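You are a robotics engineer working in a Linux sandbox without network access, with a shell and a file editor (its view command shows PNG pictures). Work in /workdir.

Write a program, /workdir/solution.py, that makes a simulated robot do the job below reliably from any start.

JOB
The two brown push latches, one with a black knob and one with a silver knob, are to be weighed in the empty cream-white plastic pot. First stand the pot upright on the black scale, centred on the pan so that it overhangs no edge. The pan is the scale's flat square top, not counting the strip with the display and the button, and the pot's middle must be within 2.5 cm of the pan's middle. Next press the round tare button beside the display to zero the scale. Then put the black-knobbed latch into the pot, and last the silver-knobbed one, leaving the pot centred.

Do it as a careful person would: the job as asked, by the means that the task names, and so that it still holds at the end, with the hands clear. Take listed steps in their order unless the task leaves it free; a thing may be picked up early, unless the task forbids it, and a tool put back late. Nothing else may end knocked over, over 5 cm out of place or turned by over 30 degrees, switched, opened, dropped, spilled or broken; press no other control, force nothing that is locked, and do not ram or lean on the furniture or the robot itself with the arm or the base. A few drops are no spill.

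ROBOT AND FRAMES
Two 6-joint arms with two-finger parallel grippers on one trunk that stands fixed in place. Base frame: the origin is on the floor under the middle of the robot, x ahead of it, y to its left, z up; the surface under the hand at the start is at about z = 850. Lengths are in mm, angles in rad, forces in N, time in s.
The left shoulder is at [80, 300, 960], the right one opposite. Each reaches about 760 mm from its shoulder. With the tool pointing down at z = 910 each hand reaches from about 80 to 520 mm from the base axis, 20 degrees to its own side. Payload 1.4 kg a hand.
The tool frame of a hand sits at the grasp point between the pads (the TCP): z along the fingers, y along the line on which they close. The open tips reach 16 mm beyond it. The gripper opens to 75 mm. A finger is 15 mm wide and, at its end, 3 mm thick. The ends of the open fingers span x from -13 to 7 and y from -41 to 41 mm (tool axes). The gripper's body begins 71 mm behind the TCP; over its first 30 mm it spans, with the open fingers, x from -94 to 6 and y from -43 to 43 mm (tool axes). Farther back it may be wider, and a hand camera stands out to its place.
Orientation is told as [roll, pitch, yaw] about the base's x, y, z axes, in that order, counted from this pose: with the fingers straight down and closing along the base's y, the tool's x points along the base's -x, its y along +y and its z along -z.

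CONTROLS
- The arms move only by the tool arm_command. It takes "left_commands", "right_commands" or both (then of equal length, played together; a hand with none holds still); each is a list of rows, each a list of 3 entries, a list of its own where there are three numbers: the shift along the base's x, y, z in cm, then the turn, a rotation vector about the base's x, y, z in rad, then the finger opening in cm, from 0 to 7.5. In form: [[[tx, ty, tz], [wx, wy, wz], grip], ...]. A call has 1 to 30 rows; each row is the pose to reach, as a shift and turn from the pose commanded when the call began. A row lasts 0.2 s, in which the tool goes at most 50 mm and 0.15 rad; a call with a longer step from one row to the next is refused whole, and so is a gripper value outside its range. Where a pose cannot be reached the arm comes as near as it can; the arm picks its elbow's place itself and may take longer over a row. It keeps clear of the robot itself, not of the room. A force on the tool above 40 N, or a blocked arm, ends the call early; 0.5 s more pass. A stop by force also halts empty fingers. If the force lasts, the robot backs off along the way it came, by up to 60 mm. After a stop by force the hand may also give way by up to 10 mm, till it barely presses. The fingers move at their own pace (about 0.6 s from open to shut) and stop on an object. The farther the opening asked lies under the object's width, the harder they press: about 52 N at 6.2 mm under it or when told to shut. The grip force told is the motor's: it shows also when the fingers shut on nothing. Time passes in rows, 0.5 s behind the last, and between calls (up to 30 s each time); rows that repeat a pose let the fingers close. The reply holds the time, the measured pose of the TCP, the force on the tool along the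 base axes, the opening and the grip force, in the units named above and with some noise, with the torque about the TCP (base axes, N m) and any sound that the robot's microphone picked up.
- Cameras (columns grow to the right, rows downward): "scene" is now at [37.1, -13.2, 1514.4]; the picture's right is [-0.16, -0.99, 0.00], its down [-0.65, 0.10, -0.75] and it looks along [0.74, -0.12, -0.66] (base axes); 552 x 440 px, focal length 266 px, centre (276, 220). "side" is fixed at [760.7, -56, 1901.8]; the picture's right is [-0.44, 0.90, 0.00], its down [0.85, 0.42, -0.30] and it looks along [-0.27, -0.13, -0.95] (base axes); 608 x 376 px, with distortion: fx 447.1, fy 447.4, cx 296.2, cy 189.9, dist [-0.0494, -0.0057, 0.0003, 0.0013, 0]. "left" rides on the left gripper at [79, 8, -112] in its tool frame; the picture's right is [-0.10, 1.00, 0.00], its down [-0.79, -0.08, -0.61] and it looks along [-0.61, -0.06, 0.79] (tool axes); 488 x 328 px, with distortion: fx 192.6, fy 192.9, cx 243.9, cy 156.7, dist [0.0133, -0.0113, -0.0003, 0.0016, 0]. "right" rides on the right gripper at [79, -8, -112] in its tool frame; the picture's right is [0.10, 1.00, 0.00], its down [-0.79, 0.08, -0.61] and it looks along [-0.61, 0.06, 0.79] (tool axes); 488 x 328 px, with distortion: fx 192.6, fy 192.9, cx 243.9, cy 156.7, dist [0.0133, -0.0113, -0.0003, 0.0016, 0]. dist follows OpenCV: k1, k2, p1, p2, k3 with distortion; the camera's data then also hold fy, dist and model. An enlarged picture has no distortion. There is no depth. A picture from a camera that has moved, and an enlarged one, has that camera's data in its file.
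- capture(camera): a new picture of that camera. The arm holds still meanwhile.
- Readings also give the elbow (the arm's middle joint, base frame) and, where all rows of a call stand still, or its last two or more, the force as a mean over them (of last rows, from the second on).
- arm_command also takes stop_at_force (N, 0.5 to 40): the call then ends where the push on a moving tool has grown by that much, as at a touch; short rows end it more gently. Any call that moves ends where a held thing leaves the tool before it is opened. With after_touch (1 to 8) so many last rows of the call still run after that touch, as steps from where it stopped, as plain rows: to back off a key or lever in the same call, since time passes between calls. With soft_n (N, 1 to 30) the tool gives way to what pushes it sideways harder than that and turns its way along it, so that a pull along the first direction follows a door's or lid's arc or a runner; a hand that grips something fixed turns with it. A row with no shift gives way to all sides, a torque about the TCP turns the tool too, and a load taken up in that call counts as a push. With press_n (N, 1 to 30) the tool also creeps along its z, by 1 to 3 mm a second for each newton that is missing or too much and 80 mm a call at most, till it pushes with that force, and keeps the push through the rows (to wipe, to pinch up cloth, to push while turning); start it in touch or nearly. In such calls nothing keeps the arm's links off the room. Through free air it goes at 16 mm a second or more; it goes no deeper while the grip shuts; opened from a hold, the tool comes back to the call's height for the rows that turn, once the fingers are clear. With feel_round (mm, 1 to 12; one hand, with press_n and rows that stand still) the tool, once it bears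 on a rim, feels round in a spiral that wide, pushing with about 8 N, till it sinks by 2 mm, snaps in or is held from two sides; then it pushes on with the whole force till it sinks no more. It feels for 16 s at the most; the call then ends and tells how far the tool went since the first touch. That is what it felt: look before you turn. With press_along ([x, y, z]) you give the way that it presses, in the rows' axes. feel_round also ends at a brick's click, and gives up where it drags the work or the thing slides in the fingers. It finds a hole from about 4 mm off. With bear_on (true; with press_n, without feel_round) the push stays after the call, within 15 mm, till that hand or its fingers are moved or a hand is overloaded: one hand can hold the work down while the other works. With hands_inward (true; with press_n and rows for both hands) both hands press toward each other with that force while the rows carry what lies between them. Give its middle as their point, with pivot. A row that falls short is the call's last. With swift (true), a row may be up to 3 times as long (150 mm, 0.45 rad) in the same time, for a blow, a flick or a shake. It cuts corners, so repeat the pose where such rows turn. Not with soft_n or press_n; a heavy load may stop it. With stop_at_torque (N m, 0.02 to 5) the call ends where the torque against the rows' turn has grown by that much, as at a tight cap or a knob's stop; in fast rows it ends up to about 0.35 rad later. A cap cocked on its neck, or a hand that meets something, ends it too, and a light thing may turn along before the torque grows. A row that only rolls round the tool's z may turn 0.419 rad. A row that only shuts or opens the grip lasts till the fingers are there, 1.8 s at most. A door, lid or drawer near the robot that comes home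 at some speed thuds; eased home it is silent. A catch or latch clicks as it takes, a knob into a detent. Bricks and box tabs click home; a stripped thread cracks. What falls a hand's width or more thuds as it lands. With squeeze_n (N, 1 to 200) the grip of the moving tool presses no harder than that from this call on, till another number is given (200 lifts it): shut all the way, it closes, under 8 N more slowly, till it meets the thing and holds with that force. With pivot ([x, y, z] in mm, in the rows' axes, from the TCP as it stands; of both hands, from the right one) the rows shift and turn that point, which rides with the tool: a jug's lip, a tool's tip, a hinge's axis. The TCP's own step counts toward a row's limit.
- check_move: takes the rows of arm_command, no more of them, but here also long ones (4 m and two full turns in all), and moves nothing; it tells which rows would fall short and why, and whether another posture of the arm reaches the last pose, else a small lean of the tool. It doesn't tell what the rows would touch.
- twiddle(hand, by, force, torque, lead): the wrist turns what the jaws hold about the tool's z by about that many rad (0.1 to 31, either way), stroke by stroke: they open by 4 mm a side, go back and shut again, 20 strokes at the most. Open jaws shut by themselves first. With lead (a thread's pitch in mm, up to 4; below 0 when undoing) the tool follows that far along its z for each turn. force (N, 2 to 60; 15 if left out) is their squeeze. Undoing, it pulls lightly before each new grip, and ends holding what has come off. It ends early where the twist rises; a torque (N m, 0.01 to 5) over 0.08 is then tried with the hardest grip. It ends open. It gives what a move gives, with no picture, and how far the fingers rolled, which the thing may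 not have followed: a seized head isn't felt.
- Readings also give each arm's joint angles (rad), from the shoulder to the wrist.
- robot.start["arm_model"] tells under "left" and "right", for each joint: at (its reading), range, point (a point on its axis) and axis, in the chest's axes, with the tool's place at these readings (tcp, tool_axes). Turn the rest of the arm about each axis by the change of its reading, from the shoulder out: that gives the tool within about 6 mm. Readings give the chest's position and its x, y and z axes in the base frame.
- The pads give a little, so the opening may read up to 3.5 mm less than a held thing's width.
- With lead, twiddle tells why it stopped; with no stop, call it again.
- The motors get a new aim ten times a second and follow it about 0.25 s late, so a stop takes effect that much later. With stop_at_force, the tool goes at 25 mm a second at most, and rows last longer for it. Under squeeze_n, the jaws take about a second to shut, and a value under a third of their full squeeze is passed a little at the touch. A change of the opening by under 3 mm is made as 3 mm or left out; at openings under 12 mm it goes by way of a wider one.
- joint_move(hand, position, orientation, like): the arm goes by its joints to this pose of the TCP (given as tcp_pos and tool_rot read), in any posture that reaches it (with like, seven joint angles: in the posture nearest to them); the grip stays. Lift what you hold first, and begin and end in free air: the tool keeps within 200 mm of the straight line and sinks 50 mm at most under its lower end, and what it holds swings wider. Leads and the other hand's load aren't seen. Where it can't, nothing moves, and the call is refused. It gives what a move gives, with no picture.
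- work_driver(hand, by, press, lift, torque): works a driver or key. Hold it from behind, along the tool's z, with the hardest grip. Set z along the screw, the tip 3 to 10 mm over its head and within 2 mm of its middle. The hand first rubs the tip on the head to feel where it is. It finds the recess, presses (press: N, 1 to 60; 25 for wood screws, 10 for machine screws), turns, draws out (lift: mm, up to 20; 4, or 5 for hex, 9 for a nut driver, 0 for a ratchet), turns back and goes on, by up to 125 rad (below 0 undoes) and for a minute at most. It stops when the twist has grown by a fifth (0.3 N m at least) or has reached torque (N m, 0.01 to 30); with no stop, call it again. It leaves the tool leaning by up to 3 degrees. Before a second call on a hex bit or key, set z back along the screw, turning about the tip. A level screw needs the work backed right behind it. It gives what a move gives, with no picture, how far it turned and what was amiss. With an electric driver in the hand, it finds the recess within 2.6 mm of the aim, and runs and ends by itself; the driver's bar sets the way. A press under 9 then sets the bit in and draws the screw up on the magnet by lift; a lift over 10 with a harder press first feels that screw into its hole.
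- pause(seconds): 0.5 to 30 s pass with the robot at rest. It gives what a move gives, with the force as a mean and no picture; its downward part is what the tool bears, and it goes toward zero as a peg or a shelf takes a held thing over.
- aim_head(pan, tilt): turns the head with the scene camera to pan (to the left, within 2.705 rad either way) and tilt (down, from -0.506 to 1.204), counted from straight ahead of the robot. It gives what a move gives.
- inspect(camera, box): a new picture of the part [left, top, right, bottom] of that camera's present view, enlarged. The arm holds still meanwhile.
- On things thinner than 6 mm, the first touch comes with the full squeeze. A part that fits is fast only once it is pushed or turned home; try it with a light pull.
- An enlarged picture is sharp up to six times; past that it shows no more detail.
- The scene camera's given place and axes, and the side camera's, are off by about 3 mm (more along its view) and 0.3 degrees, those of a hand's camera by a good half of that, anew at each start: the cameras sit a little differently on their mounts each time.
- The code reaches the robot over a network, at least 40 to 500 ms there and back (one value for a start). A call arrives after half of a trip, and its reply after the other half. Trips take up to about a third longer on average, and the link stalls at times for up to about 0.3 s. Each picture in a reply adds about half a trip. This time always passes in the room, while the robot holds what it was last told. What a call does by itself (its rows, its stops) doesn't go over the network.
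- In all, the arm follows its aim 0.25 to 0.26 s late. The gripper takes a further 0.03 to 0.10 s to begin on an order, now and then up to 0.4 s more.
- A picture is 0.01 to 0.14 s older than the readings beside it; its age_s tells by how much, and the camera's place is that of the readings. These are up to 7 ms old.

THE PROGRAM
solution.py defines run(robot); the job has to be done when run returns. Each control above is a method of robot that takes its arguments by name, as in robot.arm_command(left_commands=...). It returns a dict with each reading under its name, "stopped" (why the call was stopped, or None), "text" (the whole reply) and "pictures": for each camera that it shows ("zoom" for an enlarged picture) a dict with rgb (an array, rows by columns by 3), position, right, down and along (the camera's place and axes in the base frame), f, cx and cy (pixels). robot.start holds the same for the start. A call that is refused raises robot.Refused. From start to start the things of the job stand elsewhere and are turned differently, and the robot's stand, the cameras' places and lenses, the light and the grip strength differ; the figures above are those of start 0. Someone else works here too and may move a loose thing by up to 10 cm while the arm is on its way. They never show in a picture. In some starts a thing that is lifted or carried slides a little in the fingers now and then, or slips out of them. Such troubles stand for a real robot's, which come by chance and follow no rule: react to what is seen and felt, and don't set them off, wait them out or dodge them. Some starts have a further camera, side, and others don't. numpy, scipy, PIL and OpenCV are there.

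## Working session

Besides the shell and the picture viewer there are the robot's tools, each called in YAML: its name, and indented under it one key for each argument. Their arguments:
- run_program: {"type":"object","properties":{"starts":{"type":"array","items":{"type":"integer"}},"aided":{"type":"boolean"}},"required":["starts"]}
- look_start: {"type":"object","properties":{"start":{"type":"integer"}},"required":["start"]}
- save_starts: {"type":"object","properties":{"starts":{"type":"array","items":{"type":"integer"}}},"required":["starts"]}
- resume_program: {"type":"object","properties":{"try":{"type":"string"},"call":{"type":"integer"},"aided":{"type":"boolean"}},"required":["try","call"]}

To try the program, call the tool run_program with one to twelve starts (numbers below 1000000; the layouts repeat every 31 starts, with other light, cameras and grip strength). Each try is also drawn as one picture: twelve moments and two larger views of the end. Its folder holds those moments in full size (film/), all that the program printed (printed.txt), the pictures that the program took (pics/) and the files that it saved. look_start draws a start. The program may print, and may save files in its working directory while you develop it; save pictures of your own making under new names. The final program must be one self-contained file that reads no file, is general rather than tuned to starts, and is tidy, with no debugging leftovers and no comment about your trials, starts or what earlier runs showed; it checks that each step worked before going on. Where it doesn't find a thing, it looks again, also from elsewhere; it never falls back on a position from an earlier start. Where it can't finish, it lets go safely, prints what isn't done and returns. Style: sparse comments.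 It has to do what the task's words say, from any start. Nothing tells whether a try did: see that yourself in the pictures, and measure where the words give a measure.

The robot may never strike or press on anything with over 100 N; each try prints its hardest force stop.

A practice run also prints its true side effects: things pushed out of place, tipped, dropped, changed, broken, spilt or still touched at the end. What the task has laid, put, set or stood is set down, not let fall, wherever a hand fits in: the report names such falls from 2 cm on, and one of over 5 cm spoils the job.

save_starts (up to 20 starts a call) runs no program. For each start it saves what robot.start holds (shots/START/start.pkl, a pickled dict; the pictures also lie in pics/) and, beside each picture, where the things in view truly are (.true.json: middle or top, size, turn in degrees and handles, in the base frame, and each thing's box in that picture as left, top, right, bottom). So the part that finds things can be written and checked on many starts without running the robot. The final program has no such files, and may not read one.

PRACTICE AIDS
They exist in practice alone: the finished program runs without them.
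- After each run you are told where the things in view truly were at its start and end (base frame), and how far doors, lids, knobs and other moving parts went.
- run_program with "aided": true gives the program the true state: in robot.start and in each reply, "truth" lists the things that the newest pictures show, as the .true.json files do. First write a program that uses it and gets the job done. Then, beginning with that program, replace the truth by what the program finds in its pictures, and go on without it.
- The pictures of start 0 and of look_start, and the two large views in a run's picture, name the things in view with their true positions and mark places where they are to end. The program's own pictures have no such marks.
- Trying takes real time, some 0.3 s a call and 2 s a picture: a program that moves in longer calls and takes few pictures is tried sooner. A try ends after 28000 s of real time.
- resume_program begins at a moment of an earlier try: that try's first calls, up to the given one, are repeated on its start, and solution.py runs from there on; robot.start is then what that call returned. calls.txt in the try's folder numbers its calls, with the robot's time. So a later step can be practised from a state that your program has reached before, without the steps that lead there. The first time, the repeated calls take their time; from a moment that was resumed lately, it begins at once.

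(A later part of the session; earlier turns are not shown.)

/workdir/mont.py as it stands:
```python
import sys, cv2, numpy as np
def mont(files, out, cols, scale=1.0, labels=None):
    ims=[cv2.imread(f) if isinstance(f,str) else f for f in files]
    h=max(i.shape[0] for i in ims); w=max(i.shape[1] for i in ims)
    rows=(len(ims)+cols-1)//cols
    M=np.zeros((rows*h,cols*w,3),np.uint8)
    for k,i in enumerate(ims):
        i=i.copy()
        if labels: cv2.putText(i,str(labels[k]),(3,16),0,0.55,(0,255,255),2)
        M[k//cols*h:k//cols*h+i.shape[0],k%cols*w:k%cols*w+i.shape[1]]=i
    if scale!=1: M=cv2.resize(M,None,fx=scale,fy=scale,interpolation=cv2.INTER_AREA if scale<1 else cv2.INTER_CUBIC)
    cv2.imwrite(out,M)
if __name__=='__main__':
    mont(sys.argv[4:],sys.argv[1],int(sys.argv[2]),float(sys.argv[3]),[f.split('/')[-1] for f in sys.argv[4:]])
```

```bash
cd /workdir; cut -c1-200 runs/007_start4/notes.txt | head -150
```

```text
   1 t2 l n6 d[  0.   0. 130.] g75 -> [305.5, 301.2, 1012.2] op 74.9 gf 0 F[ 1.  0. -0.] 
   2 t5 l n12 d[-105.3  259.    47.9] g75 -> [199.4, 558.7, 1062.1] op 74.9 gf 0 F[-0. -5. -5.] 
   3 t7 r n6 d[ -0.   0. 130.] g75 -> [397.3, -303.0, 1008.9] op 74.9 gf 0 F[-1.  0. -1.] 
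   4 t10 r n12 d[-197.  -256.9   51.3] g75 -> [202.1, -563.3, 1064.4] op 74.9 gf 0 F[ 1. -2. -0.] 
10 scale [533.5  -2.2 850. ] rot[ 0. -0.  0.] 0.90
11 pot [439.8 194.5 860.8] rot[-0. -0. -0.] 0.94
12 latch [ 503.8 -172.8  857.3] rot[   0.    0. -175.] 0.48 -0.86
13 latch [ 552.6 -329.6  857.3] rot[-0. -0. 46.] 0.64 0.02
13 pot plan left 0.34 [437.2 242.  954.9] pitch 45 head -7 ydir 83/-0
   14 t23 l n14 d[ 237.9 -316.6  -52.2] g45 -> [437.8, 242.8, 1010.0] op 45.1 gf 0 F[ 3. -0.  2.] 
15 fix [ 437.8  242.8 1010.2] pitch 45 head -8 ydir 83/-0 [-1.8  0.7  2.7] [-0.2 -1.6 -0.3] sd [3.1 3.3 3.5]
15 see_pot [378.5 272.1 857.3] rot[-0. -0. -0.] 0.24 0.25 [-61.4  77.6  -3.5]
   16 t26 l n10 d[-61.3  76.  -21.4] g45 -> [379.8, 318.5, 990.9] op 45.1 gf 0 F[ 2. -0.  1.] 
   17 t28 l n2 d[-3.5  0.2 -2. ] g45 -> [374.9, 319.0, 987.7] op 45.1 gf 0 F[-0. -0. -1.] 
   18 t29 l n2 d[2.  0.2 1.7] g45 -> [375.0, 318.8, 987.8] op 45.1 gf 0 F[-1. -0. -1.] 
   19 t30 l n2 d[2.  0.2 1.7] g45 -> [375.7, 319.3, 988.1] op 45.1 gf 0 F[-1. -1. -1.] 
   20 t31 l n2 d[ 1.1 -0.5  0.7] g45 -> [376.2, 318.8, 988.5] op 45.1 gf 0 F[-4. -1. -2.] 
21 fix [375.1 319.6 991.4] pitch 45 head -7 ydir 83/-0 [-2.2  0.5  1.5] [-0.4 -0.3 -0.2] sd [0.9 2.  0.9]
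21 see_pot [511.  276.3 861.4] rot[ 2.  5. -0.] 0.31 0.41 [71.1 81.8  0.6]
   22 t35 l n13 d[142.9   0.5   3.1] g45 -> [520.4, 320.0, 995.8] op 45.1 gf 0 F[-5.  0. -2.] 
   23 t36 l n2 d[-1.9 -0.6 -3.9] g45 -> [519.8, 320.5, 993.6] op 45.1 gf 0 F[-2.  0.  0.] 
   24 t38 l n2 d[-0.8 -0.9 -1.2] g45 -> [518.5, 319.7, 992.2] op 45.1 gf 0 F[-2.  0. -0.] 
   25 t39 l n5 d[  0.8  -0.4 -39.7] g45 -> [519.5, 319.5, 956.1] op 45.1 gf 0 F[0. 0. 3.] 
   26 t40 l n2 d[-1.  -0.1 -4.3] g45 -> [518.1, 318.7, 950.3] op 45.1 gf 0 F[-0. -0.  2.] 
   27 t42 l n2 d[0.  0.3 1.5] g45 -> [518.1, 318.7, 950.3] op 45.1 gf 0 F[-1.  1.  1.] 
   28 t43 l n2 d[0.  0.6 1.5] g45 -> [517.6, 318.7, 950.5] op 45.1 gf 0 F[3. 0. 1.] 
   29 t44 l n2 d[0.9 0.6 1.9] g45 -> [518.2, 319.3, 951.4] op 45.1 gf 0 F[-3. -0. -2.] 
   30 t47 l n3 d[0. 0. 0.] g0 -> [518.5, 319.1, 951.6] op 0.0 gf 34 F[-1.  0.  0.] 
   31 t49 l n3 d[ 0.  -0.4 21. ] g0 -> [517.8, 319.0, 962.6] op 0.0 gf 34 F[ 0. -0. -1.] 
32 fix [515.3 319.7 966.7] pitch 39 head -6 ydir 83/1 [ 1.5  1.6 -0.8] [-0.1 -0.4  0.2] sd [0.7 1.1 0.9]
32 see_pot [438.9 193.8 878.8] rot[-1.  5. -0.] 0.26 0.19 [-69.3 -81.2   7. ]
   33 t51 l n4 d[ 0.2  0.  35. ] g0 -> [518.6, 319.6, 997.1] op 0.0 gf 34 F[ 1. -1. -2.] 
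   34 t56 l n20 d[  45.7 -278.7  -24.9] g0 -> [565.1, 40.2, 985.2] op 0.0 gf 35 F[-10.   7.  -5.] 
35 fix [563.4  40.3 989.8] pitch 41 head -13 ydir 76/1 [ 1.9  0.1 -2.5] [ 0.4 -0.1 -0.1] sd [0.6 1.2 0.7]
35 see_pot [565.2  77.6 897.4] rot[ 2.  4. -7.] 0.22 0.15 [11.5 81.4  2.6]
   36 t59 l n8 d[-13.7 -79.1 -20.7] g0 -> [550.9, -38.1, 963.9] op 0.0 gf 34 F[-4.  4. -1.] 
37 fix [551.1 -38.1 966.7] pitch 42 head -13 ydir 75/1 [ 0.5 -0.6 -2.3] [ 0.4  0.1 -0.1] sd [0.6 1.2 0.7]
37 see_pot [545.6 -67.1 869.4] rot[ 2.  5. -8.] 0.24 0.18 [ 2.8 15.2 -2.1]
   38 t62 l n7 d[ 6.2 64.5  6.2] g0 -> [556.2, 24.2, 958.3] op 0.0 gf 34 F[ 8. -5.  1.] 
   39 t63 l n2 d[ 0.8  2.6 11.5] g0 -> [557.5, 26.4, 966.3] op 0.0 gf 34 F[ 0. -0. -2.] 
   40 t64 l n2 d[-0.7 -0.2  4.1] g0 -> [558.1, 26.5, 971.0] op 0.0 gf 34 F[ 2. -2. -0.] 
   41 t66 l n2 d[-1.1 -0.3 -1.1] g0 -> [557.6, 26.7, 973.6] op 0.0 gf 34 F[ 5. -5.  1.] 
   42 t67 l n2 d[-0.3 -0.8 -3.1] g0 -> [556.4, 26.2, 972.5] op 0.0 gf 34 F[ 5. -3.  1.] 
   43 t69 l n5 d[  0.6  -0.  -12.5] g0 -> [557.1, 26.5, 963.5] op 0.0 gf 34 F[ 3. -3.  2.] 
   44 t71 l n3 d[0. 0. 0.] g24 -> [556.9, 26.1, 963.4] op 24.1 gf 0 F[-0. -1.  0.] 
   45 t72 l n5 d[-0.2  0.1 45.5] g24 -> [556.8, 26.7, 1018.9] op 24.1 gf 0 F[-4.  3. -2.] 
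   46 t79 l n27 d[-353.6  529.1   39.4] g24 -> [205.8, 558.2, 1050.0] op 24.1 gf 0 F[2. 2. 2.] 
50 scale [533.5  -2.3 850. ] rot[ 0. -0.  0.] 0.92
51 pot [440.4 195.1 860.5] rot[ 0. -1. -0.] 0.96
52 latch [ 503.8 -172.8  857.3] rot[   0.    0. -175.] 0.47 -0.87
53 latch [ 552.6 -329.6  857.3] rot[-0. -0. 46.] 0.65 0.01
54 display arr
54 tare plan right 1.10 [449.6 -56.4 887.6] pitch 10 head 32 ydir 122/0
   55 t91 r n23 d[ 247.9  506.6 -131.6] g0 -> [448.8, -53.5, 938.0] op 0.0 gf 46 F[-5. -3. -2.] 
56 fix [448.1 -53.3 937.4] pitch 10 head 36 ydir 122/1 [ 2.9 -4.8  1.2] [ 0.5 -0.4  1. ] sd [0.2 0.6 0.4]
56 button [533.5  -2.3 850. ] rot[ 0. -0.  0.]
   57 t94 r n4 d[ -1.5   1.5 -30.9] g0 -> [447.7, -51.7, 909.4] op 0.0 gf 46 F[1. 0. 1.] 
   58 t95 r n2 d[-0.6  0.  -2.9] g0 -> [446.8, -52.1, 906.2] op 0.0 gf 47 F[-3. -2.  0.] 
59 fix [449.8 -56.7 907.5] pitch 10 head 30 ydir 122/-0 [-0.3 -0.6 -0.8] [ 0.   0.2 -0.1] sd [0.2 0.4 0.3]
59 button [533.5  -2.3 850. ] rot[ 0. -0.  0.]
   60 t97 r n2 d[  0.1   0.8 -11.1] g0 -> [448.3, -50.8, 896.4] op 0.0 gf 46 F[ 0. -0.  0.] 
   61 t98 r n2 d[-1.  -0.4 -0.8] g0 -> [445.7, -52.3, 890.7] op 0.0 gf 46 F[1. 1. 1.] 
   62 t99 r n2 d[1.2 1.2 4.7] g0 -> [446.2, -51.3, 889.8] op 0.0 gf 46 F[2. 0. 0.] 
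   63 t100 r n2 d[ 0.7 -0.2  6. ] g0 -> [446.4, -51.4, 891.0] op 0.0 gf 46 F[ 2.  2. -1.] 
   64 t102 r n2 d[0.8 0.  4.2] g0 -> [447.1, -51.7, 894.4] op 0.0 gf 46 F[ 2.  1. -2.] 
   65 t104 r n6 d[ -0.1   0.6 -12.1] g0 -> [448.0, -50.6, 887.4] op 0.0 gf 46 F[5. 3. 1.] 
66 fix [450.6 -56.4 887.7] pitch 10 head 32 ydir 122/-0 [-0.1  0.6 -0.2] [-0.1 -0.1  0.2] sd [0.2 0.4 0.3]
67 display arr
   68 t107 r n5 d[-1.1 -0.5 39.7] g0 -> [447.5, -51.1, 929.8] op 0.0 gf 45 F[-2. -1. -1.] 
   69 t112 r n23 d[-247.  -503.6  129.6] g0 -> [200.7, -556.0, 1061.1] op 0.0 gf 46 F[ 1. -3.  3.] 
73 scale [533.5  -2.2 850. ] rot[ 0. -0.  0.] 0.90
74 pot [440.3 194.7 860.6] rot[-0. -1. -0.] 0.93
75 latch [ 503.8 -172.7  857.3] rot[   0.    0. -175.] 0.48 -0.86
76 latch [ 552.6 -329.6  857.3] rot[-0. -0. 46.] 0.64 0.02
77 display arr
77 latch plan left 8.47 [ 504.4 -168.6  882.7] pitch 50 head -25 ydir 65/0 25.00 21.51 [18.7 -4.  17.3] pitch 50 head 180 ydir -110/23
   78 t126 l n29 d[ 385.9 -538.   -74.9] g56 -> [587.8, 18.7, 979.7] op 56.0 gf 0 F[-6.  5. -3.] 
   79 t128 l n10 d[ -87.3 -187.9  -34.1] g56 -> [502.1, -169.2, 948.4] op 56.0 gf 0 F[ 2. -2.  1.] 
80 fix [ 502.6 -169.7  949.6] pitch 50 head -26 ydir 64/-1 [-0.4 -0.5 -2.8] [ 0.5 -0.1 -0.1] sd [0.5 0.7 0.5]
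80 see_latch [ 503.9 -172.3  858. ] rot[   0.    0. -175.] 0.29 [0.1 0.5 0.7]
   81 t131 l n4 d[  2.5   1.5 -28.8] g56 -> [504.4, -168.5, 918.1] op 56.0 gf 0 F[ 1. -3.  1.] 
   82 t132 l n2 d[1.1 1.5 1.6] g56 -> [503.9, -167.8, 913.1] op 56.0 gf 0 F[-6.  6. -1.] 
   83 t134 l n2 d[ 0.5 -0.3  6.8] g56 -> [504.8, -167.9, 917.9] op 56.0 gf 0 F[-3.  5. -2.] 
   84 t135 l n2 d[0.1 0.4 1.2] g56 -> [505.0, -167.3, 914.1] op 56.0 gf 0 F[ 3. -5. -0.] 
   85 t136 l n2 d[-0.7 -0.8  5.2] g56 -> [505.1, -168.5, 926.8] op 56.0 gf 0 F[-1.  2. -1.] 
86 fix [ 504.7 -168.8  925.9] pitch 51 head -25 ydir 65/0 [-0.  -0.9 -1. ] [-0. -0. -0.] sd [0.4 0.7 0.4]
86 see_latch [ 503.7 -172.2  858.2] rot[   1.   -0. -175.] 0.35 [-0.2  0.6  0.9]
   87 t138 l n3 d[ -0.5   1.4 -16.6] g56 -> [504.1, -166.0, 906.4] op 56.0 gf 0 F[ 3. -2.  0.] 
   88 t139 l n2 d[ 0.4 -0.9  4.3] g56 -> [504.1, -166.0, 903.9] op 56.0 gf 0 F[ 5. -6. -0.] 
   89 t140 l n2 d[ 0.1 -1.3  6.7] g56 -> [505.0, -167.5, 912.5] op 56.0 gf 0 F[ 6. -6.  0.] 
   90 t142 l n2 d[ 0.   0.8 -1.9] g56 -> [505.1, -167.0, 912.3] op 56.0 gf 0 F[-0.  2. -1.] 
   91 t143 l n2 d[-0.8 -0.2 -1.4] g56 -> [503.9, -167.3, 913.6] op 56.0 gf 0 F[ 5. -5. -1.] 
   92 t144 l n4 d[  0.9   0.3 -29. ] g56 -> [506.0, -168.6, 893.0] op 56.0 gf 0 F[-2.  2.  0.] 
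   93 t146 l n2 d[-0.4  1.9 -6.9] g56 -> [505.6, -167.7, 888.6] op 56.0 gf 0 F[ 3. -4.  1.] 
   94 t147 l n2 d[-0.8  0.4 -2.7] g56 -> [504.8, -167.0, 886.2] op 56.0 gf 0 F[ 6. -6.  1.] 
   95 t149 l n3 d[0. 0. 0.] g0 -> [504.2, -166.8, 885.5] op 24.8 gf 36 F[-4.  6. -0.] 
   96 t151 l n4 d[ 0.6  0.5 25.1] g0 -> [503.1, -163.7, 895.6] op 24.8 gf 36 F[-2.  2. -2.] 
97 fix [ 502.  -164.9  893.5] pitch 49 head -24 ydir 66/1 [-0.  -0.3 -0.3] [ 0.1 -0.  -0.1] sd [0.3 0.6 0.2]
97 held [17.  -5.3 20.6] pitch 48 head 176 ydir -114/21 0.18 [-1.67 -1.28  3.28  0.02 -0.03 -0.05]
97 release plan [10.2 -2.8 65.3] pitch 31 head -15 ydir 75/0 19.97 91.54
   98 t157 l n22 d[-52.5 355.6 154.3] g0 -> [454.8, 189.1, 1056.5] op 24.5 gf 35 F[ 3. -1.  2.] 
   99 t159 l n4 d[ -4.6   2.7 -41.8] g0 -> [446.8, 192.8, 1014.6] op 24.5 gf 35 F[ 1. -1.  0.] 
100 fix [ 447.1  193.  1017.5] pitch 30 head -16 ydir 74/-0 [-2.1 -1.3  0.8] [ 0.  -0.2 -0.2] sd [0.7 1.9 0.8]
100 see_pot [446.6 200.  853.6] rot[-0. -1. -0.] 0.71 0.39 [ 6.3  5.2 -7. ]
   101 t161 l n3 d[ 11.4   4.5 -15.7] g0 -> [457.1, 196.8, 1005.0] op 24.5 gf 36 F[-2.  0. -0.] 
   102 t162 l n2 d[ 1.5  0.8 -6. ] g0 -> [458.0, 197.6, 999.1] op 24.5 gf 35 F[-1. -0.  1.] 
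103 fix [ 456.6  197.8 1002.3] pitch 31 head -15 ydir 75/0 [-0.4 -0.4  0.4] [-0.1 -0.  -0. ] sd [0.6 1.7 0.9]
103 see_pot [446.6 200.5 852.7] rot[-0. -1. -0.] 0.79 0.28 [ 6.3  5.7 -7.9]
   104 t166 l n12 d[ -0.   -0.5 -84.1] g0 -> [459.3, 198.2, 916.0] op 24.5 gf 35 F[-0. -1.  1.] 
   105 t167 l n2 d[-1.3 -0.4 -1.1] g0 -> [458.7, 198.4, 914.3] op 24.5 gf 35 F[1. 0. 1.] 
106 fix [457.5 198.2 917.3] pitch 31 head -16 ydir 74/0 [ 0.  -0.9  0.4] [0.2 0.1 0. ] sd [0.3 0.6 0.4]
106 deep [446.6 200.5 852.7] rot[-0. -1. -0.] [ 5.6 -6.9 38.6] 22.00
   107 t170 l n3 d[0. 0. 0.] g33 -> [460.0, 197.7, 914.5] op 32.5 gf 0 F[0. 0. 2.] 
   108 t172 l n9 d[-1.4  0.3 91.4] g33 -> [458.1, 198.2, 996.5] op 32.5 gf 0 F[-0. -0. -2.] 
   109 t177 l n16 d[-254.4  359.4   60.2] g33 -> [205.1, 558.2, 1060.2] op 32.5 gf 0 F[-2. -1. -4.] 
113 scale [533.5  -2.2 850. ] rot[ 0. -0.  0.] 0.91
114 pot [440.6 195.5 859.9] rot[ 0. -0.  0.] 0.93
115 latch [ 552.6 -329.6  857.3] rot[ 0. -0. 46.] 0.64 -0.00
116 display arr
116 latch plan right 7.71 [ 539.2 -333.5  882.7] pitch 50 head -14 ydir 76/0 25.00 18.46 [11.7  6.9 25.7] pitch 50 head 180 ydir 42/-42
   117 t187 r n15 d[ 337.9  227.9 -119.5] g56 -> [538.6, -325.4, 947.2] op 55.6 gf 0 F[1. 0. 2.] 
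118 fix [ 539.4 -331.   948.5] pitch 51 head -13 ydir 77/0 [ 0.2  2.6 -0.8] [ 0.4 -0.1  0.5] sd [0.5 0.9 0.4]
118 see_latch [ 552.5 -329.2  858.1] rot[ 0. -0. 47.] 0.47 [-0.2  0.4  0.8]
   119 t189 r n4 d[ -0.7  -4.6 -29.1] g56 -> [537.7, -328.9, 918.2] op 55.6 gf 0 F[0. 0. 2.] 
   120 t190 r n2 d[ 0.5 -1.4  0.7] g56 -> [537.7, -329.7, 916.9] op 55.6 gf 0 F[-2.  0.  2.] 
   121 t191 r n2 d[ 0.6 -0.7  1.2] g56 -> [537.7, -329.8, 916.6] op 55.6 gf 0 F[-2.  1.  1.] 
   122 t192 r n2 d[ 0.7 -0.7  2.1] g56 -> [539.1, -330.4, 917.6] op 55.6 gf 0 F[-0.  0.  1.] 
   123 t194 r n2 d[-1.3  0.3  0.7] g56 -> [539.1, -330.2, 917.7] op 55.6 gf 0 F[2. 0. 0.] 
124 fix [ 540.  -333.4  917.4] pitch 50 head -13 ydir 77/0 [0.1 0.6 0.5] [ 0.1 -0.1  0.2] sd [0.6 0.6 0.4]
124 see_latch [ 552.6 -329.4  857.9] rot[-0. -0. 47.] 0.40 [-0.   0.2  0.6]
   125 t196 r n2 d[-1.4 -0.3 -9.5] g56 -> [537.3, -331.5, 912.1] op 55.6 gf 0 F[-0. -0.  2.] 
   126 t197 r n2 d[-0.1  0.6 -5.1] g56 -> [536.7, -331.2, 906.4] op 55.6 gf 0 F[-0.  0.  2.] 
   127 t198 r n4 d[  0.    0.7 -24.9] g56 -> [537.0, -331.3, 883.3] op 55.6 gf 0 F[ 0. -0.  2.] 
   128 t200 r n2 d[1.1 0.6 0.3] g56 -> [538.2, -330.9, 882.6] op 55.6 gf 0 F[ 0. -0.  0.] 
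   129 t202 r n3 d[0. 0. 0.] g0 -> [538.2, -331.9, 882.7] op 24.5 gf 36 F[-1.  0.  2.] 
   130 t204 r n4 d[-0.5  1.1 25.1] g0 -> [532.4, -330.9, 891.5] op 24.5 gf 35 F[ 0.  0. -3.] 
131 fix [ 533.6 -333.4  891.3] pitch 49 head -14 ydir 76/-1 [-0.3 -2.3 -0.4] [ 0.   0.1 -0.3] sd [0.9 0.9 0.5]
131 held [12.1  7.8 24.1] pitch 48 head 179 ydir 41/-40 0.24 [ 0.45  0.82 -1.54  0.01 -0.03  0.  ]
131 release plan [ -1.5   9.2 100.3] pitch 45 head 64 ydir -164/-34 18.92 70.00
   132 t211 r n29 d[-64.9 509.4 162.1] g0 -> [470.8, 176.8, 1066.1] op 24.5 gf 36 F[-4. -4. -2.] 
   133 t212 r n3 d[-31.3  29.   10.1] g0 -> [439.4, 205.8, 1076.0] op 24.5 gf 35 F[-2. -3.  1.] 
   134 t214 r n4 d[ -3.9   1.  -48.1] g0 -> [436.3, 206.9, 1004.3] op 24.5 gf 35 F[5. 6. 0.] 
135 fix [ 439.2  204.  1006.3] pitch 46 head 65 ydir -164/-34 [ 1.8 -0.4 -4.8] [-0.9  0.1  0.3] sd [2.9 2.6 3.4]
135 see_pot [448.3 197.5 853.5] rot[ 1. -0.  0.] 0.79 0.29 [ 7.7  2.  -6.4]
   136 t216 r n3 d[ 5.3  3.  14. ] g0 -> [441.9, 211.3, 1031.8] op 24.5 gf 36 F[3. 3. 1.] 
   137 t218 r n3 d[  0.   -1.6 -13.9] g0 -> [441.1, 209.8, 1024.6] op 24.5 gf 35 F[1. 1. 0.] 
   138 t219 r n2 d[-0.4  0.4 -7.3] g0 -> [441.4, 209.6, 1015.7] op 24.5 gf 36 F[-1. -3. -1.] 
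   139 t220 r n2 d[-0.3  0.6  2.4] g0 -> [441.1, 210.0, 1023.1] op 24.5 gf 36 F[-4. -4. -2.] 
   140 t221 r n2 d[ 0.7 -0.3 -4.5] g0 -> [441.9, 209.6, 1009.3] op 24.5 gf 36 F[ 1.  1. -1.] 
141 fix [ 446.8  205.7 1006.4] pitch 47 head 63 ydir -165/-35 [-1.   1.6  1.3] [-0.2 -0.2  0.1] sd [3.2 2.8 3.4]
```

View /workdir/runs/007_start4/film.png

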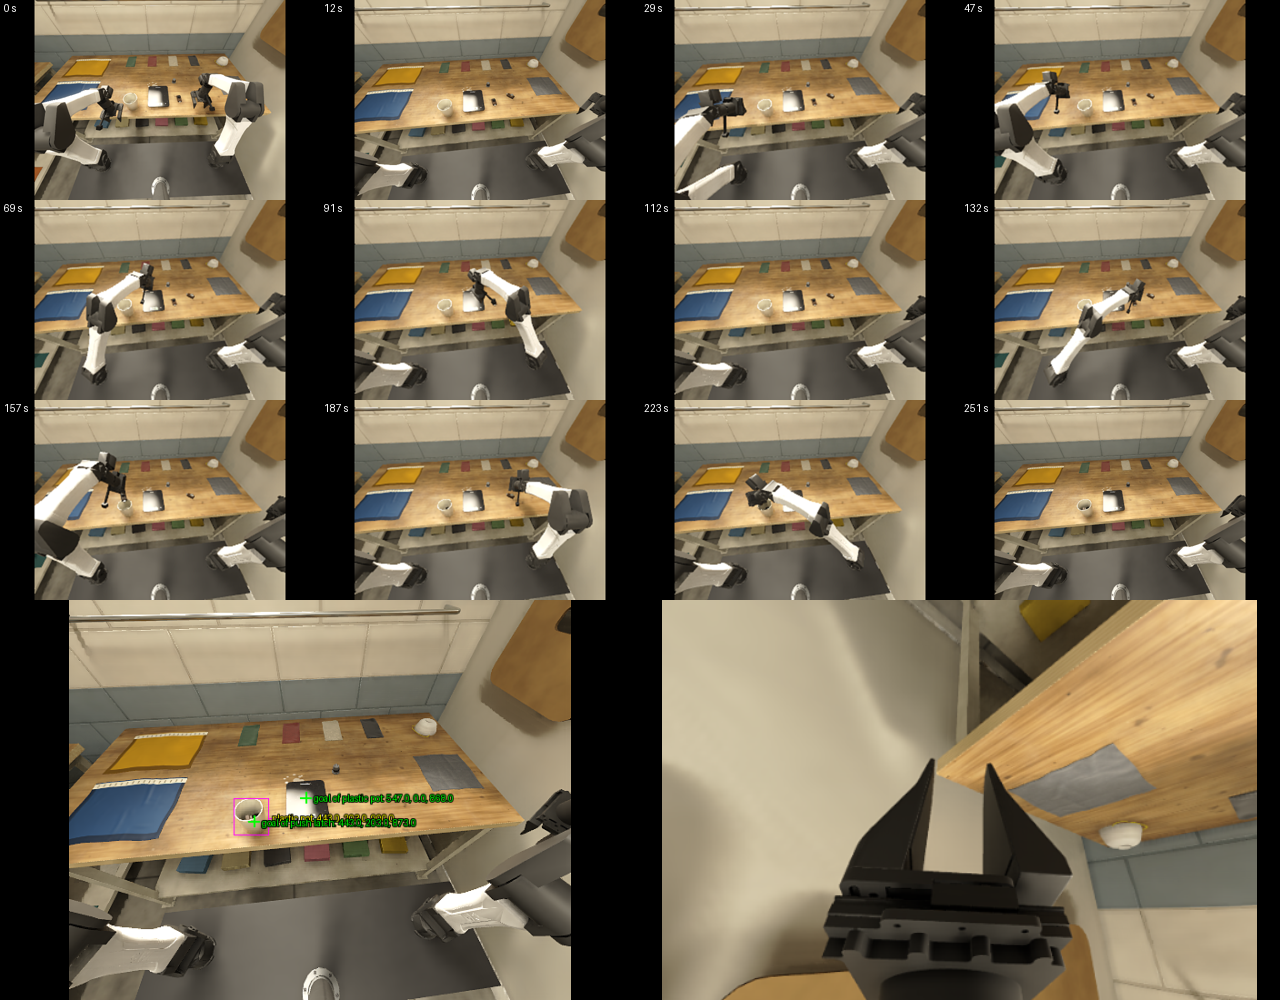

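```bash
cd /workdir; python mont.py v/a.png 3 1 $(ls runs/007_start4/d*see_pot.jpg | sed -n '1p;2p;6p;8p') $(ls runs/007_start16/d*see_pot.jpg | head -8); grep -v "^   " runs/007_start16/notes.txt | grep -v " fix "| cut -c1-160 | head -60
```

```text
10 scale [ 517.2 -112.   850. ] rot[-0. -0. -0.] 0.95
11 pot [429.4 190.3 861.3] rot[-0. -0. -0.] 0.96
12 latch [ 613.7 -392.8  857.3] rot[ -0.   0. 124.] 0.53 0.18
13 latch [ 416.8 -281.9  857.3] rot[ -0.  -0. -53.] 0.66 -1.06
13 pot plan right 0.78 [449.8 148.3 955.8] pitch 45 head 36 ydir 126/-0
16 see_pot [446.5 210.  866.8] rot[ 1. -5. -0.] 0.81 0.55 [17.1 19.7  5.5]
21 see_pot [403.2 267.9 861.7] rot[ 5. -0. -0.] 0.29 0.24 [-26.3  77.6   0.4]
35 see_pot [453.9 182.6 866.6] rot[ 1. -1. -0.] 0.60 0.29 [ 51.7 -82.5 -10.2]
37 see_pot [ 553.4 -204.3  870.3] rot[  2.  -0. -23.] 0.58 0.27 [ 18.4 -94.8  -5.5]
40 see_pot [ 562.8 -105.1  876.5] rot[ -1.   7. -23.] 0.38 0.30 [ 42.9 -88.2 -10.6]
51 scale [ 517.1 -111.8  850. ] rot[-0. -0. -0.] 0.78
51 pot [ 500.7 -119.7  880.4] rot[-0. -0. -0.] 0.92
52 latch [ 613.8 -392.8  857.3] rot[ -0.   0. 124.] 0.53 0.18
53 latch [ 416.9 -282.   857.3] rot[ -0.  -0. -53.] 0.63 -1.06
54 display arr
54 tare plan right 1.46 [ 426.3 -171.1  886.5] pitch 40 head 43 ydir 133/0
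56 button [ 517.1 -111.8  850. ] rot[-0. -0. -0.]
61 button [ 517.1 -111.8  850. ] rot[-0. -0. -0.]
69 display arr
75 scale [ 517.1 -111.8  850. ] rot[-0. -0. -0.] 0.78
75 pot [ 501.  -119.8  880.1] rot[-0. -0. -0.] 0.94
76 latch [ 613.7 -392.8  857.3] rot[ -0.   0. 124.] 0.53 0.17
77 latch [ 416.7 -282.   857.3] rot[ -0.  -0. -52.] 0.65 -1.07
78 display arr
78 latch plan right 6.76 [ 411.8 -275.2  884.1] pitch 15 head -82 ydir -172/0 25.00 16.32 [ 0.1 -4.  27.8] pitch 15 head -0 ydir -119/-7
81 see_latch [ 417.1 -281.6  857.6] rot[ -0.  -0. -53.] 0.53 [0.4 0.3 0.3]
83 see_latch [ 426.9 -266.6  866.8] rot[  0.  -0. -49.] -0.30 [10.2 15.3  9.5]
97 held [ -4.9 -19.1  41.3] pitch 16 head 6 ydir -116/-9 0.50 [ -5.08 -15.12  13.48   0.01  -0.02   0.05]
97 release plan [-3.6 13.7 73.3] pitch 17 head 22 ydir 62/13 8.01 92.44
101 see_pot [ 510.1 -121.7  872. ] rot[-1. -1. -0.] 0.89 0.28 [ 9.1 -1.9 -8.1]
107 see_pot [ 509.8 -121.9  872.2] rot[-1. -1. -0.] 0.87 0.27 [ 8.8 -2.1 -7.9]
118 deep [ 509.8 -121.9  872.2] rot[-1. -1. -0.] [ 3.9 -1.3 32.3] 8.95
125 scale [ 517.1 -111.8  850. ] rot[-0. -0. -0.] 0.79
125 pot [ 501.3 -119.9  879.9] rot[-0. -0. -0.] 0.95
126 latch [ 613.7 -392.8  857.3] rot[ -0.   0. 124.] 0.53 0.18
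127 display arr
127 latch plan right 3.03 [ 613.2 -397.   884.6] pitch 25 head -26 ydir 64/-0 25.00 0.28 [12.7  4.  24.2] pitch 25 head -180 ydir -62/-12
129 see_latch [ 613.6 -392.2  857.8] rot[ -0.   0. 124.] 0.58 [-0.2  0.6  0.5]
135 see_latch [ 613.2 -391.8  858.7] rot[ -0.   1. 124.] 0.46 [-0.5  1.   1.4]
149 held [17.5  2.5 26.4] pitch 25 head 179 ydir -63/-12 0.43 [ 4.81 -1.53  2.24  0.01 -0.   -0.01]
149 release plan [ 7.6  1.6 76. ] pitch 24 head 22 ydir 112/0 0.22 74.12
152 see_pot [ 508.1 -123.8  873.6] rot[-0. -0. -0.] 0.75 0.51 [ 6.8 -3.9 -6.3]
158 see_pot [ 508.5 -122.9  872.7] rot[-0. -0. -0.] 0.82 0.37 [ 7.2 -3.  -7.2]
165 deep [ 508.5 -122.9  872.7] rot[-0. -0. -0.] [ 1.8  1.4 90.9] 83.29
172 scale [ 517.1 -111.8  850. ] rot[-0. -0. -0.] 0.78
172 pot [ 501.1 -119.9  879.9] rot[-1. -0.  0.] 0.94
173 display arr
```

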